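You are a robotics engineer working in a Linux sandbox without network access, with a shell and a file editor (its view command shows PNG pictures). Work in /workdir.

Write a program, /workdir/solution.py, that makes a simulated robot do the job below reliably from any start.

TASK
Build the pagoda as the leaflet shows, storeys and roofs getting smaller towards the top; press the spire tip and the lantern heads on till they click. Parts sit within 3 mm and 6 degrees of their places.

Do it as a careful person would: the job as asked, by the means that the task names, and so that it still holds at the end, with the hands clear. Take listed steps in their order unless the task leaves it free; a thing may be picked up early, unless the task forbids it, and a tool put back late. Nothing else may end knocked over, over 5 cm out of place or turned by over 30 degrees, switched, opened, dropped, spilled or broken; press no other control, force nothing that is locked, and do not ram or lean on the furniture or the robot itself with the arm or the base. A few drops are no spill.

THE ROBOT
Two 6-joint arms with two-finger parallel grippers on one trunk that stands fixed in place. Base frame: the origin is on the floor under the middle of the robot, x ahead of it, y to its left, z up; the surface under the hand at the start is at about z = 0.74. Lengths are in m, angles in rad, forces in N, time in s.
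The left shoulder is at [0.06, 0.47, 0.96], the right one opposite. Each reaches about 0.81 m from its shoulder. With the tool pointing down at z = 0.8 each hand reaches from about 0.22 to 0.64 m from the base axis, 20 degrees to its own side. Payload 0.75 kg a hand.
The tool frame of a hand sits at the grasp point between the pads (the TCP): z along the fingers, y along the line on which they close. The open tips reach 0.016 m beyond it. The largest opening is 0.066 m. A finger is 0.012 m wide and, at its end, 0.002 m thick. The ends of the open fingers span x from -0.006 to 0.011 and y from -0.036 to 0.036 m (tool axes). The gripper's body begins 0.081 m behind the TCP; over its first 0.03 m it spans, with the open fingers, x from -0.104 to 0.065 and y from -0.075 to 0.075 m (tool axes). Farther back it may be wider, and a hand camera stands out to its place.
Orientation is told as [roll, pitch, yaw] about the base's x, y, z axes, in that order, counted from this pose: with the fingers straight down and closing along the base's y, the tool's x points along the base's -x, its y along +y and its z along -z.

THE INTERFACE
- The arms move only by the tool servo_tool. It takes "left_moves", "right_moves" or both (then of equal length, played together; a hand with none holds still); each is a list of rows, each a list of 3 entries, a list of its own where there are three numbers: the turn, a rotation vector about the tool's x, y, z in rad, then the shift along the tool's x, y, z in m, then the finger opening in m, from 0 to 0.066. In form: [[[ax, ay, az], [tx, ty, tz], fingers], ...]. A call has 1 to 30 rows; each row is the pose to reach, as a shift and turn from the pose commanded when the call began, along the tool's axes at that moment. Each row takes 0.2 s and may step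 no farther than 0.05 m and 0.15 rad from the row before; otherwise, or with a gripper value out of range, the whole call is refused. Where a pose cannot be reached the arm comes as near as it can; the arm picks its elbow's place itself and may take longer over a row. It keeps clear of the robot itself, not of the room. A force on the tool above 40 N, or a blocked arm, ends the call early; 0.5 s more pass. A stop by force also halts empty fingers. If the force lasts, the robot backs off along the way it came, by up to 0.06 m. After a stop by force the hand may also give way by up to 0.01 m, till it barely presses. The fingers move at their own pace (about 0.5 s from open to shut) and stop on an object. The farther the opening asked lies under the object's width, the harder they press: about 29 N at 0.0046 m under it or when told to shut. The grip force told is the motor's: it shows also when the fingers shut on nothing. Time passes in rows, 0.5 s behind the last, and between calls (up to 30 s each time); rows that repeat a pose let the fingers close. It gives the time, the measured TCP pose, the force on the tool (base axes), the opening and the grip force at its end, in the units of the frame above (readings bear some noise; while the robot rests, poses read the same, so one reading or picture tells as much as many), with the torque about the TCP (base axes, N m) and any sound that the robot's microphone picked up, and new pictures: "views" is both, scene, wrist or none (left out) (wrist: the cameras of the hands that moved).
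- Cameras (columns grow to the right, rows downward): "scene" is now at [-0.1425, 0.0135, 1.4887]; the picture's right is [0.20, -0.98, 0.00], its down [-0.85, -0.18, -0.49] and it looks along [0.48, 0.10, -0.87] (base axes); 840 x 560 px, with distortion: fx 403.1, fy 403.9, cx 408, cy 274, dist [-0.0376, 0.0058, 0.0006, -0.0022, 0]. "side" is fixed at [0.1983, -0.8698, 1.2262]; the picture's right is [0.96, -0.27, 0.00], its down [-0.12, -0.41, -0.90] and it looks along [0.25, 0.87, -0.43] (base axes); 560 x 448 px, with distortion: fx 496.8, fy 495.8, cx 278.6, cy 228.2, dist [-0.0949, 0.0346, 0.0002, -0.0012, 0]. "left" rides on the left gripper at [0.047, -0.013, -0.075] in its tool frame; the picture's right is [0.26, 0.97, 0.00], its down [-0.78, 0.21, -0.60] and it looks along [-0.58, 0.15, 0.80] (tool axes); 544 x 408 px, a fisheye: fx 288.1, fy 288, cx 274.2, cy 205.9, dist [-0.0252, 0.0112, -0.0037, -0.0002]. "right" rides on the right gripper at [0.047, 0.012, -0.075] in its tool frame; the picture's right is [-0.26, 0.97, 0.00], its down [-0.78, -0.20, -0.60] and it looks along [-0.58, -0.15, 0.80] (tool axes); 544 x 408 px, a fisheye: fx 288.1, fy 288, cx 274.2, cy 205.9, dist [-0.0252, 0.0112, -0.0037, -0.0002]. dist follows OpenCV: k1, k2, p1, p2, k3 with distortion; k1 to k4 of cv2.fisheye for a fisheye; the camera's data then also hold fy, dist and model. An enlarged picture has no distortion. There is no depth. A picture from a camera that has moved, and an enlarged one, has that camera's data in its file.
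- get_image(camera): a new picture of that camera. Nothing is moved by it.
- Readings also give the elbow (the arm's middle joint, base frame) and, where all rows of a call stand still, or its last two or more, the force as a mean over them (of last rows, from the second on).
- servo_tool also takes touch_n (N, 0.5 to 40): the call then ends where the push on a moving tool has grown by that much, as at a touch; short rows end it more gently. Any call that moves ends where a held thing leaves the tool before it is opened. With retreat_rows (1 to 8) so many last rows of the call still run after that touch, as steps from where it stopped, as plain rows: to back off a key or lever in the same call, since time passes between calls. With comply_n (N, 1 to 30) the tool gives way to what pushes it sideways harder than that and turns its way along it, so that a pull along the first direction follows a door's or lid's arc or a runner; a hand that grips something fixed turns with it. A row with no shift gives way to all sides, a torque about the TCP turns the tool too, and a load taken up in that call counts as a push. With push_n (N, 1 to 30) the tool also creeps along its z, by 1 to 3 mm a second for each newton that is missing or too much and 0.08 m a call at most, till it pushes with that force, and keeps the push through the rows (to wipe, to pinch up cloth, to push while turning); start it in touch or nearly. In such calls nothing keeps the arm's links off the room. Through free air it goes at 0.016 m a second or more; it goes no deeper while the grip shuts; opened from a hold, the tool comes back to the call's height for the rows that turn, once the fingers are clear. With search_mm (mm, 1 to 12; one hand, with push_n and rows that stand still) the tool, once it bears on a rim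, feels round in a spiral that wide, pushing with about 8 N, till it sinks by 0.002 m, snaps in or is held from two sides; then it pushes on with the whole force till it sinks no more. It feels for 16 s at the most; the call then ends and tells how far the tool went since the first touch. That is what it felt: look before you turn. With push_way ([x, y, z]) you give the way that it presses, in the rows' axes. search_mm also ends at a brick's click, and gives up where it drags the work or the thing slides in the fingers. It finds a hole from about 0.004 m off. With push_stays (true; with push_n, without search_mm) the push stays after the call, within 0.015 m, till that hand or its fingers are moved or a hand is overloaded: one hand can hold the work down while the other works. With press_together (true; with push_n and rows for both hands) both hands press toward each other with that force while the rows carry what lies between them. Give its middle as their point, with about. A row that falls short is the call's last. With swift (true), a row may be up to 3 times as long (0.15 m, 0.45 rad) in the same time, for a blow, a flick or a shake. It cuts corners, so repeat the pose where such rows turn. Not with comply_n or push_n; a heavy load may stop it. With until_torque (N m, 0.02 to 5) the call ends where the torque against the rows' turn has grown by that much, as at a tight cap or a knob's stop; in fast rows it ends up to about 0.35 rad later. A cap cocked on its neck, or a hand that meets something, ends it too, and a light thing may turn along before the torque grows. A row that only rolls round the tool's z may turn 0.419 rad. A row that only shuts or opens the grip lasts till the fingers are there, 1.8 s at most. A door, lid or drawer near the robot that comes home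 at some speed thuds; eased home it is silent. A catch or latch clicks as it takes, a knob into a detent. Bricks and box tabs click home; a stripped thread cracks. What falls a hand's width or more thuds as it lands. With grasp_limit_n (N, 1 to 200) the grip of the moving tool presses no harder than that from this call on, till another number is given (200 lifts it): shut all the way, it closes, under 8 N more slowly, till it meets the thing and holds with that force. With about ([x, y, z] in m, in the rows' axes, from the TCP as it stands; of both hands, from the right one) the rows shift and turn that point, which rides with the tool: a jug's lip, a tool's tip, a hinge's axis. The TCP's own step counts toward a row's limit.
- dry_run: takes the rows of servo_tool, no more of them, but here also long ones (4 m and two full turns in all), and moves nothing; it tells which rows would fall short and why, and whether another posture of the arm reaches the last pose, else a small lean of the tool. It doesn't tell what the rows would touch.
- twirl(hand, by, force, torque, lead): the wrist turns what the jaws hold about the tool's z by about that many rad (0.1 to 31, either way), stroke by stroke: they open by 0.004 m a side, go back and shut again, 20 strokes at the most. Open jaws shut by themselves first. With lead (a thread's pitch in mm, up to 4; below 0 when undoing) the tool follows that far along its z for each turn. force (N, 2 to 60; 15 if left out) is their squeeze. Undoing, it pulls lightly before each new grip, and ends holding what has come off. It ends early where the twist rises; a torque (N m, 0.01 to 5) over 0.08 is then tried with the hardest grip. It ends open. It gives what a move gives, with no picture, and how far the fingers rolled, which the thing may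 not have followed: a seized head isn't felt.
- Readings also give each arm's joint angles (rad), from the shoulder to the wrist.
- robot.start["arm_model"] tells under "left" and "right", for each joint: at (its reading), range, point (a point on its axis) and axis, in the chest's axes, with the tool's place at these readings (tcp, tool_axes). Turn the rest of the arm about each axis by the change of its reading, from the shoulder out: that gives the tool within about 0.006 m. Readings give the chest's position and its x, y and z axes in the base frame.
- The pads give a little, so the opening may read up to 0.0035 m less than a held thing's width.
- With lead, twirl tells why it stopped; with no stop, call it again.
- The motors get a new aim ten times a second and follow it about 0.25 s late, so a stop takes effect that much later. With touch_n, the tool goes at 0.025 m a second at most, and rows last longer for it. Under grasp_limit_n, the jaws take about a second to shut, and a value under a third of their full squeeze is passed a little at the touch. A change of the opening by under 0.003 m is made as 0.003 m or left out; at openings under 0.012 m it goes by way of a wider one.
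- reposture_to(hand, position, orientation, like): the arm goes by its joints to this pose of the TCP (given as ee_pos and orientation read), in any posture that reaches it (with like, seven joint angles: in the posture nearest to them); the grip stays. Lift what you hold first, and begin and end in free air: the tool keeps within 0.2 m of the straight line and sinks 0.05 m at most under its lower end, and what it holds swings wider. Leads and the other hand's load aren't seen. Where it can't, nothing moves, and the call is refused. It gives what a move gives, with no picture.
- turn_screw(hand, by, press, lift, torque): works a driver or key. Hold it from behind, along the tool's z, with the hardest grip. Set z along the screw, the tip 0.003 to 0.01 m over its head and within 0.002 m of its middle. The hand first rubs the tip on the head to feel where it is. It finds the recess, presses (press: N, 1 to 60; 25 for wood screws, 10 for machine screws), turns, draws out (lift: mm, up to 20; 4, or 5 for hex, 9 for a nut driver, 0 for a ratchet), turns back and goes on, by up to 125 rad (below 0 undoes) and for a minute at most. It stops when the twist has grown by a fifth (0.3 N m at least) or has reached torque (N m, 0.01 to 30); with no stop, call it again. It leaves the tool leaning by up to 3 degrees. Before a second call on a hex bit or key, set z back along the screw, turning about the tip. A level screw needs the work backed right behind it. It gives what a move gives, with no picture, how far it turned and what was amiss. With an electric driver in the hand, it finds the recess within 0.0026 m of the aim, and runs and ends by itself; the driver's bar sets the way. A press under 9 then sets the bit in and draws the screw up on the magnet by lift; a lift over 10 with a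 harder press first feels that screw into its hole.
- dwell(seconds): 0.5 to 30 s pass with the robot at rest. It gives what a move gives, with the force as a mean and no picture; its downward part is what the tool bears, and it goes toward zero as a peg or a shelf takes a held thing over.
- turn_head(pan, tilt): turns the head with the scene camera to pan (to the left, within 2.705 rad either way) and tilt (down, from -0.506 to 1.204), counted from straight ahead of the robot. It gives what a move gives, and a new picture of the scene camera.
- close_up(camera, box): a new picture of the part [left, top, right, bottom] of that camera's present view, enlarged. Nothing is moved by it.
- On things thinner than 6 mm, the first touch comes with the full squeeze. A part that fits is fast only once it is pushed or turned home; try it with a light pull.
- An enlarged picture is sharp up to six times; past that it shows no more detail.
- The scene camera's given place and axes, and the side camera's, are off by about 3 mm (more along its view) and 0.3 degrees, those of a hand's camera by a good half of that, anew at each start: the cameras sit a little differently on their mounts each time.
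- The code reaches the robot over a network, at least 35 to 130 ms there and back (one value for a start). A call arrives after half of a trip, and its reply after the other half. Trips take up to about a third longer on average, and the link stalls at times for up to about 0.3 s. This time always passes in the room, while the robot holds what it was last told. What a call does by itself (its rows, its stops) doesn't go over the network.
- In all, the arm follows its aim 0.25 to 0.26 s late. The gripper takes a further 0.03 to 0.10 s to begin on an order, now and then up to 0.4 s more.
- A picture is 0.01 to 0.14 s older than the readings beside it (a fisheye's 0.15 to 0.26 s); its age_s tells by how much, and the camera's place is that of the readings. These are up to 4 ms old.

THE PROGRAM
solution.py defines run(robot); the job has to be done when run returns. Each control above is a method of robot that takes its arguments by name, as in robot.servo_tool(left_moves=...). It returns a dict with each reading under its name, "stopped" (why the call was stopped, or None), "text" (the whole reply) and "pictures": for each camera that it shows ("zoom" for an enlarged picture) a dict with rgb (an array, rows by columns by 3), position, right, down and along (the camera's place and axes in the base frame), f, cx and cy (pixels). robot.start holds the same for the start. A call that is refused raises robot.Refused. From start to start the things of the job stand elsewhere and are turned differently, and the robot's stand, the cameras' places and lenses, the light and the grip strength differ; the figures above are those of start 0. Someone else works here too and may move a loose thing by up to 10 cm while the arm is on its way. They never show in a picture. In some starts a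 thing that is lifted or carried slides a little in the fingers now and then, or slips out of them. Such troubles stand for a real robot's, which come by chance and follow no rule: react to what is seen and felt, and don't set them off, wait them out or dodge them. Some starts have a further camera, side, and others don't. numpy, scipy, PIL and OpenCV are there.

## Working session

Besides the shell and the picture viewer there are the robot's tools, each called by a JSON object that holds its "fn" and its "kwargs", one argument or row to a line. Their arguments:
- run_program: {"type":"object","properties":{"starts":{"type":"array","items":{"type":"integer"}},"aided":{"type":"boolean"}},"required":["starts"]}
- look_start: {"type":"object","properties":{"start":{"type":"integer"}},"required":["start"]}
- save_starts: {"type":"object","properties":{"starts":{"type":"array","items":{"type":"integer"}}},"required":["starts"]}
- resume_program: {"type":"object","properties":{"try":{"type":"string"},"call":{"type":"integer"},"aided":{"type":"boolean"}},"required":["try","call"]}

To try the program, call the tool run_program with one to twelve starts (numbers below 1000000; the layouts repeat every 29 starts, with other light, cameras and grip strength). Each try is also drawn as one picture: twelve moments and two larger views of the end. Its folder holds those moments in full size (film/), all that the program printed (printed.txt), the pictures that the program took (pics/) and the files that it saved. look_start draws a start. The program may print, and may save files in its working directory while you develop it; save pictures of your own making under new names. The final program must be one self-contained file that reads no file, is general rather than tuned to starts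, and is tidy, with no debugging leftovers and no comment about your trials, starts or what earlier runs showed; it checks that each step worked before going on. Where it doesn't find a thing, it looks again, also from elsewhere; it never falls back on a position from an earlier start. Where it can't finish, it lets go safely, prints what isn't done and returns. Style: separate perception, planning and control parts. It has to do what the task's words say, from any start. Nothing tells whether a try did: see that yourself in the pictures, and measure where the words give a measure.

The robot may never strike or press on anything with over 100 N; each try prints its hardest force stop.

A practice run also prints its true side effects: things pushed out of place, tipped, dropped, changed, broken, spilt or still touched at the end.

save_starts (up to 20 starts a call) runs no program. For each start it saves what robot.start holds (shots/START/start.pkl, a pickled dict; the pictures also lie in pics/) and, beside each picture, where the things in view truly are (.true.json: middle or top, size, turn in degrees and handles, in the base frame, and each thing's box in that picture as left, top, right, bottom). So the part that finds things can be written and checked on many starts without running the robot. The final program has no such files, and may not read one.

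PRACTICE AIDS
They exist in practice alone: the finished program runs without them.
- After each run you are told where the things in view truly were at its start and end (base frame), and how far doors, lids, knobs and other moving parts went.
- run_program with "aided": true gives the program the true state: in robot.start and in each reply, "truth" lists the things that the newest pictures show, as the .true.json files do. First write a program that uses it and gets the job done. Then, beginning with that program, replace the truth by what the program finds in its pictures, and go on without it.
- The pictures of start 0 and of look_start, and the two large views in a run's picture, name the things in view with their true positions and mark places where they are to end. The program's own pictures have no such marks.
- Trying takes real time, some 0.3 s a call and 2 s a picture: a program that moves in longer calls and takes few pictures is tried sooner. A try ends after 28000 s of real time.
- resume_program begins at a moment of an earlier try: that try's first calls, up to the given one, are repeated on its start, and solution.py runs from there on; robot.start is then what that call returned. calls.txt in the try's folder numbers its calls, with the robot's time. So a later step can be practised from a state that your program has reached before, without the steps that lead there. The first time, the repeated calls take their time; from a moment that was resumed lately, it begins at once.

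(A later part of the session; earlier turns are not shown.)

```bash
cd /workdir; cat src/s4_planning.py
```

```text
# ======================================================================================================
# Planning
# ======================================================================================================

HOVER = 0.035
FAR = 0.03
HOP_COST = 3.0
PARKED = {side: inverse(side, shift(0.1, 0.78 * sign, 1.1) @ spin(2, 1.45 * sign) @ TOOL_DOWN)
          for side, sign in zip(SIDES, (1, -1))}
FOREARM_BALLS = np.array([[0, 0, z, 0.045] for z in np.linspace(0, FOREARM, 6)])
ROBOT_BODY = Shape().solid(*[rectangle(500, 1300, z, x=-75) for z in (0, 835)])
for shoulder in SHOULDER.values():
    ROBOT_BODY.solid(*[rectangle(190, 190, z, y=shoulder[1] / MM, x=shoulder[0] / MM) for z in (835, 1000)])


@dataclass
class Step:
    """A step of the leaflet. The part engages `depth` above its seat on the support."""
    part: str
    support: str
    seat: np.ndarray
    depth: float
    clicks: bool


def leaflet_steps():
    def step(part, support, x, y, z, depth, clicks=False):
        return Step(part, support, shift(x * MM, y * MM, z * MM), depth * MM, clicks)

    steps = [step("stairs", "base", 0, -30.5, 6, 8)]
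    steps += [step(f"post {n}", "base", x, -68, 6, 8) for n, x in ((1, -62), (2, 62))]
    steps += [step(f"head {n}", f"post {n}", 0, 0, 30, 9, True) for n in (1, 2)]
    for n in range(1, 6):
        steps.append(step(f"storey {n}", f"roof {n - 1}", 0, 0, 22, 10) if n > 1 else
                     step("storey 1", "base", 0, 25, 30, 10))
        steps.append(step(f"roof {n}", f"storey {n}", 0, 0, 16, 8))
    steps.append(step("spire", "roof 5", 0, 0, 22, 16))
    steps += [step(f"ring {n}", "spire", 0, 0, 4 + 12 * n, 58 - 12 * n) for n in (1, 2, 3)]
    return steps + [step("tip", "spire", 0, 0, 52, 10, True)]


def raised(pose, height):
    return shift(z=height) @ pose


def standoff(kind, grips):
    """How far the tool has to draw back from a grip to be clear of the part."""
    return np.maximum(HOVER, 0.03 - apply(invert(grips), kind.shape.corners)[..., 2].min(-1))


def levelled(kind, pose):
    """A round part that lies, turned about its own axis so that its y axis is level."""
    if kind.folds < ROUND or abs(pose[2, 2]) > 0.9:
        return pose
    return pose @ spin(2, np.arctan2(pose[2, 1], pose[2, 0]))


def seat_pose(world, step):
    """Where a part is to end: on its support, and as near to its place on the base as the play allows."""
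    seat, base = world.pose(step.support) @ step.seat, world.pose("base")
    yaw = np.arctan2(*(base[:3, :2].T @ seat[:3, 0])[::-1])
    if kind_of(step.part).folds == 4:
        seat = seat @ spin(2, -np.clip((yaw + np.pi / 4) % (np.pi / 2) - np.pi / 4, -0.6 * DEG, 0.6 * DEG))
    return seat


def posture_cost(side, tools):
    """How awkward tool poses are for an arm; infinite where it can't take them."""
    q = inverse(side, tools)
    bend, lean = q[..., 2] - CRANK, np.arccos(np.clip(-tools[..., 2, 2], -1, 1))
    sight = np.arccos(np.clip(0.47 * tools[..., 2, 0] - 0.88 * tools[..., 2, 2], -1, 1))
    cost = ((lean / 0.7) ** 2 + (tools[..., 2, 1] / 0.15) ** 2 + (sight / 1.2) ** 4 + (0.5 / (bend + 1e-6)) ** 3
            + (q[..., 3] / 1.5) ** 2 + (0.35 / (q[..., 4] + 1e-6)) ** 2 + (q[..., 5] / 2.7) ** 10)
    possible = (bend > 0.33) & (q[..., 4] > 0.3) & ((q > JOINT_LOW + 0.2) & (q < JOINT_HIGH - 0.2)).all(-1)
    return np.where(possible, cost, np.inf)


def gaps(world, side, q, probes, skip=(), extra=()):
    """For each posture, how far the arm keeps from the table and from each thing, the latter counted up to FAR."""
    frames = links(side, q)
    centres = np.concatenate([apply(frames[-1], probes[:, :3]), apply(frames[2], FOREARM_BALLS[:, :3])], 1)
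    radii = np.broadcast_to(np.r_[probes[:, 3], FOREARM_BALLS[:, 3]], centres.shape[:2])
    found = [(centres[..., 2] - TABLE - radii).min(1)]
    things = [(kind_of(name).shape, world.pose(name)) for name in world.things if name not in skip]
    low, high = (centres - radii[..., None]).min(0), (centres + radii[..., None]).max(0)
    for shape, pose in [*things, *extra, (ROBOT_BODY, np.eye(4))]:
        corners = apply(pose, shape.corners)
        close = np.maximum(corners.min(0) - high, low - corners.max(0)).max(-1) < FAR
        points, radius = centres[:, close], radii[:, close]
        gap = np.maximum(corners.min(0) - points, points - corners.max(0)).max(-1) - radius
        near = gap < FAR
        gap[near] = np.maximum(gap[near], shape.distance(apply(invert(pose), points[near])) - radius[near])
        found.append(gap.min(1, initial=FAR))
    return np.array(found).T


def cramp_cost(gap):
    """The cost of working at these gaps; infinite where the hand would touch something."""
    return np.where(gap > 0.6 * MM, (2 * MM / np.maximum(gap, 0.6 * MM)) ** 2, np.inf).sum(-1)


def carried_probes(world, side, opening):
    """Balls in the tool's axes that cover the hand and what it holds."""
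    probes, name = hand_probes(opening), world.held(side)
    if name is None:
        return probes
    shape = kind_of(name).shape
    points = apply(world.belief.local[name], shape.points[::1 + len(shape.points) // 50])
    return np.vstack([probes, np.c_[points, np.full(len(points), MM)]])


def densify(side, postures, stride, turn):
    """Adds postures in between, so that the tool's steps stay under a stride and a turn."""
    dense = [postures[0]]
    for a, b in zip(postures, postures[1:]):
        tools = forward(side, np.linspace(a, b, 9))
        steps = invert(tools[:-1]) @ tools[1:]
        angle = np.arccos(np.clip((np.trace(steps, axis1=1, axis2=2) - 2) / 2, -1, 1))
        count = np.ceil(8 * max(norm(steps[:, :3, 3], axis=1).max() / stride, angle.max() / turn, 1e-3))
        dense += list(np.linspace(a, b, int(count) + 1)[1:])
    return np.array(dense)


def transit(world, side, goal, opening):
    """Joint angles along a short way to the goal that keeps clear of everything."""
    start, chance = world.joints(side), np.random.default_rng(0)
    probes, skip = carried_probes(world, side, max(opening, world.opening[side])), [world.held(side)]

    def lifted(q, height):
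        tool, via = forward(side, q), q.copy()
        via[:3] = inverse(side, raised(tool, max(0.0, height - tool[2, 3])))[:3]
        via[2] = max(via[2], CRANK + 0.3)
        via[4] = np.clip(q[4] + q[1] + q[2] - via[1] - via[2], 0.3, 2.0)
        return via

    options = [[start, goal]]
    for height in np.arange(0.82, 1.2, 0.04):
        first, last = lifted(start, height), lifted(goal, height)
        options += [[start, first, goal], [start, last, goal], [start, first, last, goal]]
        for _ in range(12):
            middle = (first + last) / 2 + chance.normal(size=6) * [0.25, 0.3, 0.35, 0, 0.3, 0]
            options.append([start, first, np.clip(middle, [-2, -1.2, 0.5, -3, 0.3, -3], JOINT_HIGH - 0.2), last, goal])
    lengths = [norm(np.diff(option, axis=0) * [5, 5, 3, 1, 1, 0.3], axis=1).sum() + 0.1 * len(option)
               for option in options]
    best = -np.inf, None
    for index in np.argsort(lengths):
        path = densify(side, options[index], 0.012, 0.1)
        gap = gaps(world, side, path, probes, skip)
        gone = np.r_[0, np.cumsum(norm(np.diff(forward(side, path)[:, :3, 3], axis=0), axis=1))][:, None]
        wanted = np.minimum(gap[0] + 0.25 * gone, gap[-1] + 0.25 * (gone[-1] - gone)) - 2 * MM
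        spare = (gap - np.minimum(wanted, np.r_[0.07, np.full(gap.shape[1] - 1, 0.025)])).min()
        best = max(best, (spare, index))
        if spare >= 0:
            break
    return np.array(options[best[1]])


def free_places(world, name):
    """Footings on the table and the trays with room for the part, where both arms come nearest."""
    cell, origin = 0.002, world.table[0]
    free = np.zeros(((world.table[1] - origin) / cell).astype(int)[::-1], np.uint8)
    free[8:-8, 8:-8] = 1
    for other in world.things - {name} - {world.held(side) for side in SIDES}:
        for piece in kind_of(other).shape.pieces[other.endswith("tray"):]:
            cells = (apply(world.pose(other), piece)[:, :2] - origin) / cell
            cv2.fillConvexPoly(free, cv2.convexHull(cells.round().astype(np.int32)), 0)
    room = cv2.distanceTransform(free, cv2.DIST_L2, 5) * cell - 0.9 * kind_of(name).shape.radius
    rows, columns = np.nonzero(room > 0.008)
    places = origin + cell * np.c_[columns, rows]
    merit = 2 * np.minimum(room[rows, columns], 0.03) - np.max([norm(places - at[:2], axis=1)
                                                                for at in SHOULDER.values()], 0)
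    found = []
    while len(places) and len(found) < 40:
        found.append(places[merit.argmax()])
        apart = norm(places - found[-1], axis=1) > 0.035
        places, merit = places[apart], merit[apart]
    return np.array([shift(*place, z) for place, z in zip(found, world.floor(np.array(found)))])


@dataclass
class Hold:
    """A hand at a part: the part's pose, the tool's pose in the part's axes, and the opening to come and go with."""
    side: str
    pose: np.ndarray
    grip: np.ndarray
    opening: float


class Route:
    """The easiest way to bring a part to its seat: in one go, or putting it down on the way to change the grip.

    The states are the seat, the part's present pose and poses on the floor. Their costs for each hand and grip
    are first judged by the arm's posture alone; those on the best way are then checked for room, until all are.
    """

    def __init__(self, world, step, regrip=False):
        name = self.name = step.part
        self.world, self.kind = world, kind_of(name)
        holder = next((side for side in SIDES if world.held(side) == name), None)
        self.grips = self.kind.grips
        if holder:
            self.grips = np.vstack([self.grips, [invert(world.belief.local[name])]])
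        self.local = self.kind.turns @ self.grips[:, None]
        self.poses = np.array([seat_pose(world, step), levelled(self.kind, world.pose(name))])
        self.lifts, self.care = {0: step.depth + 0.02}, {0: 2.5 if step.clicks else 1.0}
        self.costs = np.vstack([self.posture_costs(pose[None], self.lifts.get(k, HOVER)).min(-1) * self.care.get(k, 1)
                                for k, pose in enumerate(self.poses)])
        self.holds = {}
        if holder:
            self.costs[0, :, -1] += 100 * regrip
            self.costs[1] = np.inf
            self.costs[1, SIDES.index(holder), -1], self.holds[1] = 0, None
        self.cost, self.legs = self.solve()
        if self.cost > 2 * HOP_COST:
            self.add_stations()
            self.cost, self.legs = self.solve()

    def posture_costs(self, poses, lift):
        """Costs by pose, hand, grip and turn, for poses that differ only along the floor."""
        attitude = poses[0] @ self.local
        usable = (attitude[..., 2, 2] < 0.1) & (abs(attitude[..., 2, 1]) < 0.45)
        tools = poses[:, None] @ self.local[usable]
        backed = tools.copy()
        backed[..., 3] -= tools[..., 2] * standoff(self.kind, self.local[usable])[:, None]
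        costs = np.full((len(poses), 2) + usable.shape, np.inf, np.float32)
        for hand, side in enumerate(SIDES):
            costs[:, hand, usable] = np.max([posture_cost(side, each) for each in (tools, backed, raised(tools, lift))], 0)
        return costs

    def add_stations(self):
        footings = free_places(self.world, self.name)
        for rest in self.kind.rests[:2] if len(footings) else ():
            upright = rest[2, 2] > 0.99
            if upright and self.name == "spire":
                continue
            yaws = spin(2, np.arange(ROUND // self.kind.folds if upright else ROUND) * 2 * np.pi / ROUND)
            poses = (footings[:, None] @ yaws @ rest).reshape(-1, 4, 4)
            self.poses = np.vstack([self.poses, poses])
            self.costs = np.vstack([self.costs, self.posture_costs(poses, HOVER).min(-1) + 1.5 * (not upright)])

    def check(self, state):
        """Adds the cost of cramped room to a state, and keeps the best turn and opening for each grip."""
        pose, lift = self.poses[state], self.lifts.get(state, HOVER)
        postures = self.posture_costs(pose[None], lift)[0] * self.care.get(state, 1)
        openings = [min(self.kind.width + extra * MM, 0.066) for extra in (11, 6)]
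        costs = np.stack([postures] * len(openings), -1)
        for (hand, side), (k, opening) in itertools.product(enumerate(SIDES), enumerate(openings)):
            usable = postures[hand] < 12 * self.care.get(state, 1)
            costs[hand, ~usable, k] = np.inf
            if usable.any():
                gap = np.min([gaps(self.world, side, inverse(side, raised(pose @ self.local[usable], height)),
                                   hand_probes(opening), [self.name], [(self.kind.shape, pose)])
                              for height in (0, lift / 2)], 0)
                costs[hand, usable, k] += cramp_cost(gap)
        costs = costs.reshape(2, len(self.grips), -1)
        self.costs[state] = costs.min(-1) + np.nan_to_num(self.costs[state] - postures.min(-1), posinf=0)
        self.holds[state] = [[Hold(side, pose, self.local[grip, best // len(openings)], openings[best % len(openings)])
                              for grip, best in enumerate(costs[hand].argmin(-1))] for hand, side in enumerate(SIDES)]

    def solve(self):
        """The total cost, and the legs as (state from, state to, hand, grip)."""
        while True:
            costs = self.costs.reshape(len(self.costs), -1)
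            ahead = [np.r_[0, np.full(len(costs) - 1, np.inf)]]
            for _ in range(3):
                ahead.append((costs + (costs + ahead[-1][:, None]).min(0)).min(1) + HOP_COST)
                ahead[-1][0] = 0
                total, ahead[-1][1] = ahead[-1][1], np.inf
            if np.isinf(total):
                return total, []
            legs, state = [], 1
            for rest in ahead[-2::-1]:
                if state:
                    target, grip = np.unravel_index((costs[state] + costs + rest[:, None]).argmin(), costs.shape)
                    legs.append((state, target, *divmod(grip, len(self.grips))))
                    state = target
            unchecked = {state for leg in legs for state in leg[:2]} - set(self.holds)
            if not unchecked:
                return total, legs
            for state in unchecked:
                self.check(state)

    def first_leg(self):
        """How to take the part (None if it is held), how to put it down, and whether that is on its seat."""
        source, target, hand, grip = self.legs[0]
        return self.holds[source] and self.holds[source][hand][grip], self.holds[target][hand][grip], target == 0


def pressing_pose(world, step):
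    """The part's height on its pin, as an upright pose on the axis of its seat."""
    return shift(*seat_pose(world, step)[:2, 3], world.pose(step.part)[2, 3])


def pressing_holds(world, step):
    """Ways to set the fingertips on a part's knob, the straightest first."""
    kind, pose, opening, found = kind_of(step.part), pressing_pose(world, step), 0.02, []
    for side in SIDES:
        heading = spin(2, np.arctan2(*(pose[:2, 3] - SHOULDER[side][:2])[::-1]))
        local = (heading @ kind.turns @ grips((kind.knob + 1,), 0)[:, None]).reshape(-1, 4, 4)
        local = local[local[:, 2, 2] < -0.6]
        q = inverse(side, pose @ local)
        costs = (np.maximum(posture_cost(side, pose @ local), posture_cost(side, raised(pose @ local, 0.02)))
                 + (q[:, 3] / 0.3) ** 2 + cramp_cost(gaps(world, side, q, hand_probes(opening), [step.part])))
        found += [(cost, Hold(side, pose, grip, opening)) for cost, grip in zip(costs, local) if np.isfinite(cost)]
    return [hold for _, hold in sorted(found, key=lambda entry: entry[0])]


def lookouts(world, around):
    """Hands and tool poses for looking over the table from above, the nearest to a place first."""
    found = []
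    for place in itertools.product(*[np.arange(low + 0.07, high, 0.17) for low, high in world.table.T]):
        options = []
        for side in SIDES:
            heading = shift(*place, TABLE) @ spin(2, np.arctan2(*(place - SHOULDER[side][:2])[::-1]))
            tools = (heading @ spin(2, np.array([[0], [np.pi / 2], [-np.pi / 2]])) @ spin(1, np.arange(-4, 3) * 0.2)
                     @ shift(z=0.14) @ TOOL_DOWN).reshape(-1, 4, 4)
            clear = gaps(world, side, inverse(side, tools), hand_probes(0.066)).min(1) > 0.02
            options += [(cost, side, tool) for cost, tool in zip(posture_cost(side, tools[clear]), tools[clear])]
        cost, side, tool = min(options, key=lambda entry: entry[0], default=(np.inf, None, None))
        if np.isfinite(cost):
            found.append((norm(place - around[:2]), side, tool))
    return [entry[1:] for entry in sorted(found, key=lambda entry: entry[0])]


def viewpoint(world, view, tool, name):
    """A tool pose near this one from which the hand's camera sees as much of a thing as the load lets it."""
    side = view.camera
    tools = np.array([tool] + [shift(far * np.cos(angle), far * np.sin(angle), rise) @ tool
                               for far in (0.025, 0.05, 0.08, 0.11) for rise in (0, 0.03)
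                               for angle in np.arange(8) * np.pi / 4])
    gap = gaps(world, side, inverse(side, tools), carried_probes(world, side, world.opening[side]),
               [world.held(side)]).min(1)
    tools = tools[(np.isfinite(posture_cost(side, tools)) & (gap > 0.012)) | (np.arange(len(tools)) == 0)]
    merits = []
    for candidate in tools:
        with world.imagining(side, candidate):
            outline = world.outline(view, name)
        merits.append(min(len(outline) / outline.total, 0.7) - 3 * norm((candidate - tool)[:3, 3]))
    return tools[np.argmax(merits)]
```

```bash
cd /workdir; cat src/s5_control.py
```

```text
# ======================================================================================================
# Control
# ======================================================================================================

# How far each joint stays behind its aim after turning forwards, and backwards; refined while the arm works.
USUAL_LAG = np.array([[-5, 7, 4, -3, -3, -4], [5, 35, 14, 3, 2, 4]]) * 1e-3
STICKING = np.array([1.5, 1.0, 2.0, 3.0, 2.5, 4.0]) * 1e-3
RUN_UPS = np.array(list(itertools.product((-1, 1), repeat=6))) * np.array([8, 12, 10, 16, 18, 16]) * 1e-3
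JOINT_STIFFNESS = np.array([43.0, 265.0, 227.0, 10.4, 37.0, 10.4])
TOUCH, HARDEST = 5.5, 34.0


class Trouble(Exception):
    """Something isn't as believed. The cure is to back off and look again."""


def read_pose(reply, side):
    pose = shift(*reply[f"{side}_ee_pos"])
    pose[:3, :3] = Rotation.from_euler("xyz", reply[f"{side}_orientation"]).as_matrix()
    return pose @ TOOL_DOWN


class Arm:
    """Moves one arm. Its joints stick, so each is aimed beyond its goal by the lag it has in that direction."""

    def __init__(self, rig, side):
        self.rig, self.side, self.world = rig, side, rig.world
        self.aim, self.grip = self.reading, 0.066
        self.lags, self.backwards = USUAL_LAG.copy(), np.zeros(6, int)

    @property
    def reading(self):
        return self.world.belief.readings[self.side]

    @property
    def tool(self):
        return self.world.pose(f"{self.side} hand")

    @property
    def force(self):
        """How hard the tool presses down; about 2 N of it are the joints' friction."""
        return self.rig.forces[self.side][2]

    @property
    def lag(self):
        return self.lags[self.backwards, range(6)]

    def reading_for(self, tool):
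        belief = self.world.belief
        return inverse(self.side, tool @ invert(belief.local[f"{self.side} hand"])) - belief.offsets[self.side]

    def jacobian(self, point):
        return arm_jacobian(self.side, self.reading + self.world.belief.offsets[self.side], spot(self.tool, point))

    def error(self, goal, point):
        """The way from the tool to a goal, for a point on the tool, in the base's axes."""
        return np.r_[spot(goal, point) - spot(self.tool, point), untwist(goal @ invert(self.tool))[3:]]

    def send(self, aims, grips=(), rests=2):
        """Plays joint aims, then finger openings, then rows at rest."""
        aims = list(densify(self.side, [self.aim, *aims], 0.035, 0.12)[1:])
        rows = [(aim, self.grip) for aim in aims] + [((aims or [self.aim])[-1], grip) for grip in grips]
        rows += rows[-1:] * rests
        for first in range(0, len(rows), 24):
            chunk, origin = rows[first:first + 24], invert(forward(self.side, self.aim))
            steps = [untwist(origin @ forward(self.side, aim)).tolist() for aim, _ in chunk]
            moves = [[step[3:], step[:3], float(grip)] for step, (_, grip) in zip(steps, chunk)]
            reply = self.rig.call("servo_tool", views="none", **{f"{self.side}_moves": moves})
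            self.aim, self.grip = chunk[-1]
            if reply["stopped"] or "out of reach" in reply["text"]:
                self.aim = self.reading
                raise Trouble(f"the {self.side} arm was stopped: {reply['stopped'] or 'out of reach'}")

    def set_aim(self, aim):
        """A short move by the joints, which is more exact than rows are."""
        pose = forward(self.side, aim) @ TOOL_DOWN
        reply = self.rig.call("reposture_to", hand=self.side, position=pose[:3, 3].tolist(),
                              orientation=Rotation.from_matrix(pose[:3, :3]).as_euler("xyz").tolist(),
                              like=self.rig.joint_angles[self.side])
        self.aim = aim
        if reply["stopped"]:
            self.aim = self.reading
            raise Trouble(f"the {self.side} arm was stopped: {reply['stopped']}")

    def aims_along(self, path):
        """Aims that lead through joint readings; a joint that turns back first takes up its slack."""
        aims, before, moved = [], self.reading, np.zeros(6, bool)
        for goal in path:
            moving = abs(goal - before) > STICKING
            self.backwards = np.where(moving, goal < before, self.backwards)
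            if not aims:
                aims.append(self.aim + 0.8 * moving * (before - self.lag - self.aim))
            before, moved = np.where(moving, goal, before), moved | moving
            aims.append(np.where(moved, before - self.lag, self.aim))
        return aims

    def travel(self, goal):
        """Goes to joint angles by a way that is clear."""
        postures = densify(self.side, transit(self.world, self.side, goal, self.grip), 0.03, 0.1)
        self.send(self.aims_along(self.reading_for(forward(self.side, postures[1:]))))

    def line(self, *goals, stride=0.008):
        """Goes in straight lines."""
        poses = [self.tool]
        for goal in goals:
            start = poses[-1]
            way = untwist(invert(start) @ goal)
            count = int(max(norm(way[:3]) / stride, norm(way[3:]) / 0.05)) + 1
            poses += [start @ twist(way * (k + 1) / count) for k in range(count)]
        self.send(self.aims_along(self.reading_for(np.array(poses[1:]))))

    def fingers(self, *openings):
        self.send([], openings, rests=1)

    def step(self, goal, learning=0.0):
        """A short move to joint readings; in free air it can teach the lags."""
        moving = abs(goal - self.reading) > STICKING
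        self.set_aim(self.aims_along([goal])[-1])
        self.lags[self.backwards, range(6)] += learning * moving * (self.reading - goal)
        self.lags = np.clip(self.lags, USUAL_LAG - 0.025, USUAL_LAG + 0.025)

    def approach(self, goal, point, onward, leeway):
        """Brings a point on the tool to its goal, ready to go on in the direction onward.

        Joints that slide come to rest more evenly than joints that are nudged, so each trial takes a run-up.
        The first stops short, as the lags aren't known yet. A tool that has overshot isn't drawn back.
        """
        target, short = (self.reading_for(shift(*-way * onward) @ goal) for way in (0, 0.003))
        astray = norm(RUN_UPS @ self.jacobian(point)[:3].T - 0.009 * onward, axis=1)
        run_up = RUN_UPS[np.argmin(astray + 1.3 * np.maximum(0, np.sign(RUN_UPS) * (short - target)).sum(1))]
        self.step(short - run_up, 0.5)
        self.step(short, 0.9)
        for trial in range(6):
            if trial or norm(np.cross(self.error(goal, point)[:3], onward)) > 1.5 * leeway[0]:
                self.step(target - run_up, 0.5)
            self.step(target, 0.5)
            error = self.error(goal, point)
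            if (abs(error) < leeway * (1 + 0.25 * trial)).all() or error[:3] @ onward < -0.002:
                break

    def loaded(self, point, force):
        """The aim that adds this force, and no torque, at a point on the tool."""
        return self.aim + self.jacobian(point)[:3].T @ force / JOINT_STIFFNESS

    def lower(self, goal, point, firm):
        """Goes down to the goal in short steps, or until something bears a firm push. Tells how far above it ends."""
        height, stuck = -self.error(goal, point)[2], 0
        while height > 1.2 * MM and stuck < 7 and self.force < firm + (0 if stuck else 4):
            if self.force > TOUCH:
                self.set_aim(self.loaded(point, -2.5 * UP))
            else:
                self.step(self.reading_for(raised(goal, max(height - 0.004, 0) - stuck * MM)))
            before, height = height, -self.error(goal, point)[2]
            stuck = stuck + 1 if before - height < MM else 0
        return height

    def press(self, point, way):
        """Pushes straight down, harder and harder, until a click is heard or the tool has gone more than way."""
        origin, self.rig.clicked = spot(self.tool, point), False
        for _ in range(20):
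            reach, drift = self.jacobian(point)[:3], spot(self.tool, point) - origin
            if self.rig.clicked or self.force > HARDEST or norm(drift[:2]) > 0.007 or -drift[2] > way:
                break
            sideways = np.linalg.solve((reach / JOINT_STIFFNESS @ reach.T)[:2, :2], -0.5 * drift[:2])
            self.send([self.loaded(point, np.r_[sideways, -3.0])], rests=1)
        while self.force > 2 * TOUCH:
            self.send([self.aim + 0.4 * (self.reading - self.lag - self.aim)], rests=1)

    def relax(self):
        """Takes the load off the joints without moving."""
        self.set_aim(self.reading - self.lags.mean(0))


class Rig:
    """The robot, with the world as its readings and pictures tell it."""

    def __init__(self, robot):
        self.robot, start = robot, robot.start
        self.clicked, self.thudded, self.joint_angles, self.forces = False, False, {}, {}
        self.world = World({side: (read_pose(start, side), given_pose(start["pictures"][side])) for side in SIDES})
        self.take(start)
        self.arms = {side: Arm(self, side) for side in SIDES}
        self.views = {side: View(side, start["pictures"][side]) for side in SIDES}

    def take(self, reply):
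        for side in SIDES:
            if f"{side}_ee_pos" in reply:
                self.world.read_arm(side, inverse(side, read_pose(reply, side)), reply[f"{side}_grip_width"])
                self.joint_angles[side] = list(reply[f"{side}_joint angles"])
                self.forces[side] = reply[f"{side}_ft_force"]
        heard = reply["text"].partition("heard:")[2].partition("\n")[0]
        self.clicked |= "click" in heard or "snap" in heard
        self.thudded |= "thud" in heard
        return reply

    def call(self, control, **arguments):
        try:
            return self.take(getattr(self.robot, control)(**arguments))
        except self.robot.Refused as refusal:
            raise Trouble(f"{control} was refused: {refusal}") from refusal

    def picture(self, camera):
        self.views[camera] = View(camera, self.call("get_image", camera=camera)["pictures"][camera])
        return self.views[camera]

    def close_up(self, camera, points, columns=1, rows=1):
        """An enlarged picture, in so many tiles, of the part of a camera's view that holds these points."""
        wide = self.views[camera]
        pixels = np.clip(wide.pixels(apply(invert(self.world.pose(camera)), points)), 0, wide.size)
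        low, high, count = pixels.min(0), pixels.max(0), np.array([columns, rows])
        aspect = np.array([1.0, 2 / 3 if camera == "scene" else 1.0])
        size = np.minimum(aspect * max(100, (((high - low) / count + 12) / aspect).max()), wide.size)
        tiles = []
        for index in itertools.product(range(columns), range(rows)):
            corner = np.clip(low + (high - low) * (np.array(index) + 0.5) / count - size / 2, 0, wide.size - size)
            box = [int(value) for value in np.r_[corner, corner + size]]
            tiles.append(self.call("close_up", camera=camera, box=box)["pictures"]["zoom"])
        return View(camera, mosaic(tiles))
```

```bash
cd /workdir; cat src/s6_job.py; cat dev/debug.py
```

```text
# ======================================================================================================
# The job
# ======================================================================================================

EVERYTHING = sum(SEARCH_ORDER, ())
MOST_FAILURES = 8


def leeway(kind, across, upright):
    """How exactly a part is to be placed, along and about the base's axes."""
    return np.array([across * MM, across * MM, upright * MM, DEG, DEG, (4 if kind.folds == ROUND else 0.5) * DEG])


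class Builder:
    """Works through the leaflet: finds each part, brings it to its seat, and checks that it sits."""

    def __init__(self, robot):
        self.rig = Rig(robot)
        self.world, self.arms, self.steps = self.rig.world, self.rig.arms, leaflet_steps()
        self.failures = {step.part: 0 for step in self.steps}
        self.pressed, self.waiting, self.unsure = set(), {}, False

    def build(self):
        self.attempt(self.begin)
        for _ in range(200):
            step = self.next_step()
            if step is None:
                self.attempt(self.recover)
                if self.next_step() is None:
                    break
            elif not self.attempt(self.advance, step):
                self.failures[step.part] += 1
            if self.unsure or self.rig.thudded:
                self.attempt(self.recover)

    def attempt(self, action, *arguments):
        try:
            action(*arguments)
        except Trouble as trouble:
            print(f"Trouble: {trouble}.")
            self.unsure = True
            return False
        return True

    def done(self, step):
        return self.world.mounted(step.part) and (step.part in self.pressed or not step.clicks)

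    def next_step(self):
        """The first step that is neither done, nor given up, nor behind one that was."""
        blocked, held = set(), {self.world.held(side) for side in SIDES}
        steps = []
        for step in self.steps:
            if not self.done(step):
                if self.failures[step.part] >= MOST_FAILURES or step.support in blocked:
                    blocked |= {step.part, step.support} - {"base"}
                else:
                    steps.append(step)
        return next((step for step in steps if step.part in held), steps[0] if steps else None)

    def finish(self):
        """Lets go of what is still held, clears the hands away and tells how the job stands."""
        for side in SIDES:
            self.attempt(self.let_go, side)
            self.attempt(self.park, side)
        undone = [step.part for step in self.steps if not self.done(step)]
        print("Not done: " + ", ".join(undone) + "." if undone else "The pagoda is built.")

    # ---- Looking ----

    def begin(self):
        for side in SIDES:
            self.world.calibrate(self.rig.views[side])
            self.arms[side].relax()
            self.park(side)
        picture = self.rig.call("turn_head", pan=0.15, tilt=0.9)["pictures"]["scene"]
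        self.world.belief.local["scene"] = given_pose(picture)
        self.rig.views["scene"] = View("scene", picture)
        self.world.find_table(self.rig.views["scene"])
        self.world.detect(self.rig.views["scene"], ["base", "leaflet"])
        self.survey()

    def park(self, side):
        """Takes an arm out of the way; one that holds a part waits over the place it took it from."""
        goal = self.waiting[side] if self.world.held(side) else PARKED[side]
        if abs(self.world.joints(side) - goal).max() > 0.15:
            self.arms[side].travel(goal)

    def survey(self):
        """Checks all things in an enlarged picture of the table, and searches for those that have gone."""
        world = self.world
        (near, right), (far, left) = world.table
        corners = np.array([[x, y, TABLE] for x in (near, min(far, near + 0.65)) for y in (right, left)])
        view = self.rig.close_up("scene", corners, 3, 2)
        if "base" in world.things and not world.observe(view, "base", doubtful=True):
            world.relocate_base(view)
        while self.forget(*world.update(view)):
            pass
        world.detect(view, EVERYTHING, (0, 1, 2))
        self.unsure = self.rig.thudded = False

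    def forget(self, seen, missing):
        """Drops the missing things from the world, but none that is held or bears another. Tells if there were any."""
        bearing = {step.support for step in self.steps if self.world.mounted(step.part)}
        gone = missing - bearing - {"base"} - {self.world.held(side) for side in SIDES}
        self.world.things -= gone
        self.pressed -= gone
        return bool(gone)

    def recover(self):
        for side, arm in self.arms.items():
            name = self.world.held(side)
            arm.relax()
            if name and not self.holds(side, name):
                self.world.belief.attach(name, None)
                self.world.things.remove(name)
                arm.fingers(kind_of(name).width)
            self.park(side)
        self.survey()

    def search(self, step):
        """Looks for a part from above with the hands' cameras, on its seat as well as on the table."""
        world, name = self.world, step.part
        around = world.pose(name if name in world.belief.slot else "scene")[:3, 3]
        for side, tool in lookouts(world, around)[:12]:
            self.park(SIDES[side == "left"])
            self.arms[side].grip = 0.066
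            self.arms[side].travel(inverse(side, tool))
            view = self.rig.picture(side)
            world.update(view)
            world.detect(view, [name, "base"], (0, 1, 2))
            if {name, "base"} <= world.things:
                return
        raise Trouble(f"the {name} can't be found")

    def look(self, side, *needed):
        world = self.world
        seen, missing = world.update(self.rig.picture(side), doubtful=needed)
        self.unsure |= any(world.belief.parent[name] is None and name not in FIXTURES for name in missing)
        for name in sorted(set(needed) - seen):
            raise Trouble(f"the {name} isn't where it was")

    def look_closely(self, side, name, below):
        """An enlarged look at a small part and at what lies under it."""
        shape, pose = kind_of(name).shape, self.world.pose(name)
        if shape.radius < 0.035:
            points = np.vstack([apply(raised(pose, -drop), shape.corners) for drop in (0, below)])
            self.world.update(self.rig.close_up(side, points))

    def holds(self, side, name):
        return -0.004 < self.world.opening[side] - kind_of(name).width < 0.002

    # ---- Handling ----

    def advance(self, step):
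        """Does the next thing that brings a part nearer to its seat."""
        world, name = self.world, step.part
        if not {name, "base"} <= world.things:
            return self.search(step)
        if world.mounted(name):
            return self.press_home(step)
        route = Route(world, step, regrip=self.failures[name] % 3 == 2)
        if not route.legs:
            raise Trouble(f"no grip brings the {name} to its seat")
        take, put, last = route.first_leg()
        self.park(SIDES[put.side == "left"])
        if take:
            return self.pick(name, take)
        return self.mount(step, put) if last else self.put_down(name, put)

    def pick(self, name, hold):
        world, arm, kind = self.world, self.arms[hold.side], kind_of(name)
        grip = invert(world.pose(name)) @ hold.pose @ hold.grip

        def tool(back):
            return world.pose(name) @ grip @ shift(z=-back)

        back = standoff(kind, grip)
        arm.grip = hold.opening
        arm.travel(inverse(arm.side, tool(back)))
        for _ in range(3):
            self.look(arm.side, name)
            if norm(arm.error(tool(back), PINCH)[:3]) < 0.008:
                break
            arm.line(tool(back))
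        above = back - 0.026
        arm.line(tool(above + 0.008))
        self.look(arm.side, name)
        arm.approach(tool(above), PINCH, tool(0)[:3, 2], leeway(kind, 1.0, 2.0))
        for _ in range(3):
            arm.step(arm.reading_for(tool(0)))
            if (abs(arm.error(tool(0), PINCH)) < leeway(kind, 1.5, 1.2) * [1, 1, 1, 2, 2, 3]).all():
                break
        arm.relax()
        arm.fingers(*np.arange(hold.opening - 0.004, kind.width - 0.005, -0.004), 0, 0)
        if not self.holds(arm.side, name):
            arm.fingers(hold.opening)
            arm.line(tool(back))
            raise Trouble(f"the fingers didn't close on the {name}")
        world.grasp(arm.side, name, grip)
        self.waiting[arm.side] = inverse(arm.side, raised(arm.tool, HOVER))
        arm.line(raised(arm.tool, HOVER))

    def release(self, arm, name, opening):
        grip = invert(self.world.belief.local[name])
        arm.relax()
        self.world.belief.attach(name, None)
        arm.fingers(*np.arange(kind_of(name).width, opening, 0.004), opening)
        arm.line(arm.tool @ shift(z=-standoff(kind_of(name), grip)), stride=0.006)

    def let_go(self, side):
        """Sets a held part down where it was taken from."""
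        arm, name = self.arms[side], self.world.held(side)
        if name:
            self.park(side)
            arm.lower(raised(arm.tool, -2 * HOVER), PINCH, TOUCH)
            self.release(arm, name, min(kind_of(name).width + 0.008, 0.066))

    def put_down(self, name, hold):
        world, arm = self.world, self.arms[hold.side]
        pose = hold.pose @ hold.grip @ world.belief.local[name]

        def tool(height):
            return raised(pose, height) @ invert(world.belief.local[name])

        arm.travel(inverse(arm.side, tool(HOVER)))
        self.look(arm.side, name)
        arm.line(tool(0.007))
        arm.lower(tool(-0.008), PINCH, TOUCH)
        self.release(arm, name, hold.opening)
        world.rest_on_floor(name)
        self.look(arm.side, name)

    def mount(self, step, hold):
        """Sets the held part into or onto its seat and lets go."""
        world, arm, name, kind = self.world, self.arms[hold.side], step.part, kind_of(step.part)
        turn = hold.grip @ world.belief.local[name]

        def tool(height, attempt=0):
            aside = 0.45 * MM * np.sqrt(attempt) * np.array([np.cos(2.4 * attempt), np.sin(2.4 * attempt)])
            return shift(*aside, height) @ seat_pose(world, step) @ turn @ invert(world.belief.local[name])

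        hover = step.depth + 0.02
        arm.travel(inverse(arm.side, viewpoint(world, self.rig.views[arm.side], tool(hover), step.support)))
        self.look(arm.side, name, step.support)
        arm.line(tool(hover), tool(step.depth + 0.009))
        self.rig.clicked = False
        for attempt in range(8):
            self.look(arm.side, name)
            self.look_closely(arm.side, name, 0.02)
            foot = world.belief.local[name][:3, 3]
            if attempt and step.clicks:
                # A part that may be on its pin stays low: lifted farther, it would pull its support out.
                arm.step(arm.reading_for(tool(step.depth + 0.002, attempt)))
            else:
                arm.approach(tool(step.depth + 0.002, attempt), foot, -UP, leeway(kind, 0.4, 1))
            height = arm.lower(tool(-0.004, attempt), foot, 12 if step.clicks else 7) - 0.004
            if height < step.depth - (0.0015 if step.clicks else 0.004):
                break
            arm.step(arm.reading_for(raised(arm.tool, 0.004 if step.clicks else 0.008)))
        else:
            raise Trouble(f"the {name} doesn't go on")
        self.release(arm, name, hold.opening)
        world.belief.attach(name, "base")
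        if self.rig.clicked:
            self.pressed.add(name)
        self.check_seat(arm.side, step)

    def check_seat(self, side, step):
        """Looks whether a part that was let go sits as it should, and if so takes that as known."""
        world, name = self.world, step.part
        world.belief.loosen(name, spread(1, 1, 2, 3, 3, 1))
        self.look(side, name)
        self.look_closely(side, name, 0)
        seat = seat_pose(world, step)
        pose = invert(seat) @ world.pose(name)
        aside, height, tilt = norm(pose[:2, 3]), pose[2, 3], np.arccos(min(pose[2, 2], 1))
        loose = step.clicks and name not in self.pressed
        if aside > 0.004 or height > (step.depth if loose else 0.003) or tilt > (15 if loose else 5) * DEG:
            self.pressed.discard(name)
            if aside > 0.004 or not step.clicks:
                world.belief.attach(name, None)
            raise Trouble(f"the {name} doesn't sit right")
        if not loose:
            folds = kind_of(name).folds
            yaw = np.arctan2(pose[1, 0], pose[0, 0])
            yaw = yaw if folds == ROUND else np.round(yaw * folds / (2 * np.pi)) * 2 * np.pi / folds
            world.seat(name, step.support, step.seat @ spin(2, yaw))

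    def press_home(self, step):
        """Takes the knob of a part that sits on its pin between the fingertips, and presses till it clicks."""
        world, name = self.world, step.part
        holds = pressing_holds(world, step)
        if not holds:
            raise Trouble(f"no hand can press on the {name}")
        hold = holds[3 * self.failures[name] % len(holds)]
        arm = self.arms[hold.side]

        def tool(height):
            return raised(pressing_pose(world, step), height) @ hold.grip

        self.park(SIDES[hold.side == "left"])
        arm.grip = hold.opening
        arm.travel(inverse(arm.side, tool(0.022)))
        self.look(arm.side, name)
        self.look_closely(arm.side, name, 0.01)
        arm.line(tool(0.009))
        arm.approach(tool(0), FINGERTIPS, -UP, leeway(kind_of(name), 0.6, 1))
        arm.relax()
        arm.fingers(0.016, 0.012, 0.008, 0, 0)
        start = spot(arm.tool, FINGERTIPS)[2]
        arm.press(FINGERTIPS, step.depth + 0.005)
        sunk = start - spot(arm.tool, FINGERTIPS)[2]
        arm.relax()
        arm.fingers(0.009, 0.013, hold.opening)
        arm.line(raised(arm.tool, 0.025), stride=0.006)
        world.belief.local[name] = world.belief.local[name] @ shift(z=-np.clip(sunk - 0.002, 0, step.depth))
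        if self.rig.clicked:
            self.pressed.add(name)
        self.check_seat(arm.side, step)
        if name not in self.pressed:
            raise Trouble(f"the {name} didn't click")


def run(robot):
    builder = Builder(robot)
    try:
        builder.build()
    finally:
        builder.finish()


# ---------------- dev hooks ----------------
import pickle, time, os, traceback, copy
np.seterr(all='ignore'); np.set_printoptions(precision=2,suppress=True,linewidth=200)
LOG=open('log.txt','w'); T0=time.time(); N=[0]; LOOK=[0]; TRUTH=[None]; CALLS=[]; MATCH={}
def log(*a):
    LOG.write(f'[{N[0]:4d} {time.time()-T0:5.0f}] '+' '.join(str(x) for x in a)+'\n'); LOG.flush()
_print=print
def print(*a): log('PRINT',*a); _print(*a)
def wrap(cls,name):
    def deco(f):
        old=getattr(cls,name); setattr(cls,name,lambda self,*a,**k:f(old,self,*a,**k))
    return deco
TN={'pagoda base':'base','stone stairs':'stairs','spire':'spire','spire ring':'ring'}
for i,o in enumerate('first second third fourth fifth'.split()): TN[o+' storey']=f'storey {i+1}'; TN[o+' roof']=f'roof {i+1}'
@wrap(Rig,'call')
def _(old,s,control,**k):
    N[0]+=1; t=time.time(); r=old(s,control,**k)
    if r.get('truth'): TRUTH[0]=r['truth']
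    if control in('servo_tool','reposture_to'):
        side=k.get('hand') or ('left' if 'left_moves' in k else 'right')
        CALLS.append(dict(n=N[0],side=side,rows=len(k.get(side+'_moves',[])),q=s.world.belief.readings[side].copy(),F=r[side+'_ft_force'],Fm=r.get(side+'_mean force'),w=r[side+'_grip_width'],t=r['time'],dt=time.time()-t))
        s.reply=r
    extra=[l for l in r['text'].split('\n') if not l.startswith(('time','left_','right_','chest','head pan','left joints','right joints','truth')) and len(l)<400 and control in('servo_tool','reposture_to') and l.strip()]
    if r['stopped'] or extra: log('REPLY',r['stopped'],extra)
    return r
@wrap(Arm,'send')
def _(old,s,*a,**k):
    try: old(s,*a,**k)
    finally: CALLS[-1].update(aim=s.aim.copy(),back=s.backwards.copy())
@wrap(Arm,'set_aim')
def _(old,s,*a,**k):
    try: old(s,*a,**k)
    finally: CALLS[-1].update(aim=s.aim.copy(),back=s.backwards.copy())
def overlay(w,view,scale):
    im=cv2.resize(view.rgb.clip(0,255).astype(np.uint8),None,fx=scale,fy=scale,interpolation=cv2.INTER_CUBIC)
    for n in sorted(w.things):
        for p in (w.outline(view,n).pixels+.5)*scale-.5: cv2.circle(im,tuple(int(x*16) for x in p),14,(0,255,255) if MATCH.get(n) else (255,0,255),-1,cv2.LINE_AA,4)
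    return im
@wrap(World,'observe')
def _(old,s,view,name,*a,**k):
    before=s.belief.relative(view.camera,name)[0]; m=old(s,view,name,*a,**k); MATCH[name]=m
    if m: m.moved=norm(spot(m.pose,kind_of(name).shape.centre)-spot(before,kind_of(name).shape.centre))*1e3
    return m
def snapshot(w): return copy.deepcopy((w.belief.__dict__,w.things,w.table,w.opening,w.last_seen_from))
@wrap(World,'update')
def _(old,s,view,*a,**k):
    MATCH.clear(); LOOK[0]+=1; pre=snapshot(s); t=time.process_time(); r=old(s,view,*a,**k)
    log(f'  look{LOOK[0]} {view.camera} f{view.focal[0]:.0f} {time.process_time()-t:.1f}s:',', '.join(f'{n} {m.support:.2f}/{m.count}/{m.moved:.1f}/s{m.surprise:.0f}' if m else n+' NO' for n,m in MATCH.items()),'MISSING' if r[1] else '',r[1] or '')
    v=copy.copy(view); v._grain={}; v.image=None; v.rgb=cv2.imencode('.png',view.rgb.clip(0,255).round().astype(np.uint8))[1]
    pickle.dump(dict(view=v.__dict__,pre=pre,post=snapshot(s),truth=TRUTH[0],n=N[0],args=(a,k)),open(f'look{LOOK[0]}.pkl','wb'))
    return r
def truth_error(w,name):
    c=spot(w.pose(name),kind_of(name).shape.centre); ts=[t for t in TRUTH[0] or () if TN.get(t['name'])==(name if not name.startswith('ring') else 'ring')]
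    if not ts: return None
    t=min(ts,key=lambda t:norm(c-t['centre'])); M=w.pose(name); f=kind_of(name).folds
    return short(np.r_[(c-t['centre'])*1e3,0 if f==ROUND else (np.degrees(np.arctan2(M[1,0],M[0,0]))-t['yaw']+180/f)%(360/f)-180/f]),t['tilt']
def desc(h):
    T=h.pose@h.grip; return f'{h.side} {(T[:3,3]*1e3).round()} lean{np.degrees(np.arccos(np.clip(-T[2,2],-1,1))):.0f} o{h.opening*1e3:.0f} q{inverse(h.side,T)}'
def dump_state(s):
    pickle.dump((snapshot(s.world),{h:(a.aim,a.grip,a.lags,a.backwards) for h,a in s.arms.items()},{c:dict(v.__dict__,rgb=None,image=None,_grain={}) for c,v in s.rig.views.items()},(s.failures,s.pressed,s.waiting)),open(f'state{N[0]}.pkl','wb'))
@wrap(Builder,'press_home')
def _(old,s,step):
    log('PRESS',step.part); dump_state(s); old(s,step)
@wrap(Builder,'search')
def _(old,s,step):
    log('SEARCH',step.part); dump_state(s); old(s,step)
@wrap(Builder,'check_seat')
def _(old,s,side,step):
    lc=s.look_closely
    def f(*a):
        lc(*a); log('  seat',step.part,short(untwist(invert(seat_pose(s.world,step))@s.world.pose(step.part))[:3]*1e3),'tilt %.1f'%np.degrees(np.arccos(min(1,s.world.pose(step.part)[2,2]))),'truth err',truth_error(s.world,step.part))
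    s.look_closely=f
    try: old(s,side,step)
    finally: del s.look_closely
for nm in ('pick','put_down','mount'):
    def f(old,s,x,hold,nm=nm):
        name=getattr(x,'part',x); log(nm.upper(),name,desc(hold)); dump_state(s)
        old(s,x,hold)
    wrap(Builder,nm)(f)
U=np.array([1e3]*3+[1/DEG]*3)
def short(v,d=1): return '['+' '.join(f'{x:.{d}f}' for x in v)+']'
@wrap(Arm,'approach')
def _(old,s,goal,point,*a):
    tr=[]; st=s.step
    def step(*a): st(*a); tr.append(s.error(goal,point)*U)
    s.step=step
    try: old(s,goal,point,*a)
    finally: del s.step; log('  approach up',*[short(t[:3]) for t in tr if abs(t[2])<4.5],'n',len(tr),'tilt',short(tr[-1][3:]) if tr else '')
@wrap(Arm,'lower')
def _(old,s,goal,point,*a,**k):
    tr=[]; st=s.set_aim
    def step(*a): st(*a); tr.append(short(s.error(goal,point)[:3]*1e3)+str(round(s.rig.reply[s.side+'_ft_force'][2])))
    s.set_aim=step
    try: h=old(s,goal,point,*a,**k)
    finally: del s.set_aim; log('  lower',*tr,'tilt',short((s.error(goal,point)*U)[3:]))
    return h
@wrap(World,'grasp')
def _(old,s,side,name,grip):
    g=s.pose(name)@grip; T=s.pose(side+' hand'); log('  grasp w%.1f'%((s.opening[side]-kind_of(name).width)*1e3),short(untwist(invert(g@shift(*PINCH))@T@shift(*PINCH))*U)); old(s,side,name,grip)
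@wrap(Arm,'press')
def _(old,s,point,*a,**k):
    tr=[]; st=s.send; o=spot(s.tool,point)
    def send(*a,**k): st(*a,**k); tr.append(((spot(s.tool,point)-o)*1e3).round(1).tolist()+[round(x) for x in s.rig.reply[s.side+'_ft_force']])
    s.send=send
    try: h=old(s,point,*a,**k)
    finally: del s.send; log('  press w%.1f'%(s.world.opening[s.side]*1e3),str(tr).replace(', ',' '))
    return h
@wrap(Builder,'survey')
def _(old,s,*a,**k):
    t=time.process_time(); old(s,*a,**k); log('SURVEY missing',[n for n in EVERYTHING if n not in s.world.things],f'{time.process_time()-t:.0f}s')
RECOVERS=[0]
@wrap(Builder,'recover')
def _(old,s,*a,**k):
    RECOVERS[0]+=1; log('RECOVER'); dump_state(s)
    if RECOVERS[0]>MAX_RECOVER: raise SystemError('too many recoveries')
    old(s,*a,**k)
def restore(b,path):
    snap,arms,views,*more=pickle.load(open(path,'rb')); w=b.world
    if more: b.failures,b.pressed,b.waiting=more[0]
    w.belief.__dict__,w.things,w.table,op,w.last_seen_from=snap
    b.rig.take(b.rig.robot.start)
    for h,a in b.arms.items(): a.aim,a.grip,a.lags,a.backwards=arms[h]
    for c,d in views.items(): v=View.__new__(View); v.__dict__=d; b.rig.views[c]=v
def run(robot):
    try:
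        if RESUME: robot.start['pictures']=pickle.load(open('/workdir/shots/0/start.pkl','rb'))['pictures']
        b=Builder(robot)
        if RESUME: restore(b,RESUME); b.begin=lambda:None; N[0]=int(RESUME.split('state')[-1][:-4])
        if SKIP: b.steps=[x for x in b.steps if not x.part.startswith(SKIP)]
        if STOP_AT: b.steps=b.steps[:[s.part for s in b.steps].index(STOP_AT)+1]
        globals().get('SETUP',lambda b:0)(b)
        b.build(); b.finish()
    except BaseException: print(traceback.format_exc()[-900:])
    pickle.dump(CALLS,open('calls.pkl','wb')); print(f'calls {N[0]} looks {LOOK[0]} real {time.time()-T0:.0f}s cpu {time.process_time():.0f}s')
```

```bash
cd /workdir; cat dev/x4.py; grep -h REPLY runs/01[1-9]*/log.txt | cut -c1-260 | sed 's/^\[[^]]*\]//' | sort | uniq -c | sort -rn | head -20; cat dev/lk.py
```

```text
def SETUP(b):
    w=b.world; w.belief.local['head 1']=w.belief.local['head 1']@shift(z=.003); w.belief.loosen('head 1',spread(1,1,2,3,3,1))
    def side_view(side,name,z):
        arm=b.arms[side]; P=w.pose(name)[:3,3]+[0,0,z]
        tools=(shift(*P)@spin(2,np.arange(24)[:,None]*np.pi/12)@spin(1,np.array([-1.2,-1.0,1.0,1.2,1.4,1.57]))@TOOL_DOWN@shift(.005,0,-.03)).reshape(-1,4,4)
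        cam=tools@w.belief.local[side]; d=P-cam[:,:3,3]; elev=np.arcsin(-d[:,2]/norm(d,axis=1))
        ok=np.isfinite(posture_cost(side,tools))&(gaps(w,side,inverse(side,tools),hand_probes(.066)).min(1)>.008)
        k=np.argmin(np.where(ok,abs(elev),9)); log('elev',np.degrees(elev[k]))
        arm.grip=.066; arm.travel(inverse(side,tools[k])); b.look(side)
        w.update(b.rig.close_up(side,np.array([P+[x,y,h] for x in(-.02,.02) for y in(-.02,.02) for h in(-.03,.03)])))
    def build():
        step=[s for s in b.steps if s.part=='head 1'][0]; name='head 1'
        b.park('right'); side_view('left','post 1',.035)
        hold=pressing_holds(w,step)[0]; arm=b.arms[hold.side]
        tool=lambda h:raised(pressing_pose(w,step),h)@hold.grip
        def rel(): return short(untwist(invert(seat_pose(w,step))@w.pose(name))[:3]*1e3),np.degrees(np.arccos(w.pose(name)[2,2])).round(1)
        T=lambda h:shift(*spot(w.pose('base'),np.array([.058,.0,.014+h])))@spin(2,-.8)@TOOL_DOWN@shift(*-FINGERTIPS)
        arm.grip=.03; arm.travel(inverse('left',T(.035))); b.look('left'); arm.line(T(.015)); b.look('left'); arm.fingers(.02,.01,0,0); arm.line(T(.006)); log('base touch',arm.lower(T(-.008),FINGERTIPS,7)*1e3-8)
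        arm.line(T(.035))
        arm.grip=.02; arm.travel(inverse(arm.side,tool(.022))); b.look('left',name); b.look_closely('left',name,.01); log('before',*rel())
        arm.fingers(.016,.011); arm.line(tool(.012)); arm.approach(tool(-.001),FINGERTIPS,-UP,leeway(kind_of(name),.5,1)); arm.relax(); arm.fingers(.0065,.0065); log('w',w.opening['left'])
        arm.press(FINGERTIPS,.014)
        arm.relax(); arm.fingers(.011,.015,.02); arm.line(raised(arm.tool,.025),stride=.006)
        w.belief.local[name]=w.belief.local[name]@shift(z=-.003); w.belief.loosen(name,spread(1,1,2,3,3,1)); b.look('left',name); b.look_closely('left',name,.01); log('after press',*rel())
        side_view('left','post 1',.035); log('after side',*rel())
    b.build=build; b.finish=lambda:0
      3  REPLY None ['heard: thud, thud']
      3  REPLY None ['heard: snap']
      1  REPLY None ['heard: thud, thud, thud, thud']
      1  REPLY None ["left hand out of reach, approached as far as the arm can: row 10 (row 10: the arm would meet the robot's body; short by 0.024 m and 0.052 rad)", 'the left wrist leant on something, up to 15 N']
# lk.py run cols look[:name[:half[:dots]]] ...
exec(open('/workdir/dev/common.py').read())
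ims=[]
for a in sys.argv[3:]:
    p=a.split(':'); w,v,d=load_look(sys.argv[1],int(p[0]))
    if len(p)>1 and p[1]:
        half=int(p[2]) if len(p)>2 else 68; im=crop(w,v,p[1].replace('_',' '),half=half,scale=max(1,round(272/half)),names=sorted(w.things),dots=len(p)<4)
    else: im=overlay(w,v,label=False,names=['base'] if len(p)>3 else None) if len(p)<4 else v.rgb.astype(np.uint8)
    cv2.putText(im,p[0],(5,20),0,.7,(255,255,0),2); ims.append(im)
save(ims,int(sys.argv[2]))
```

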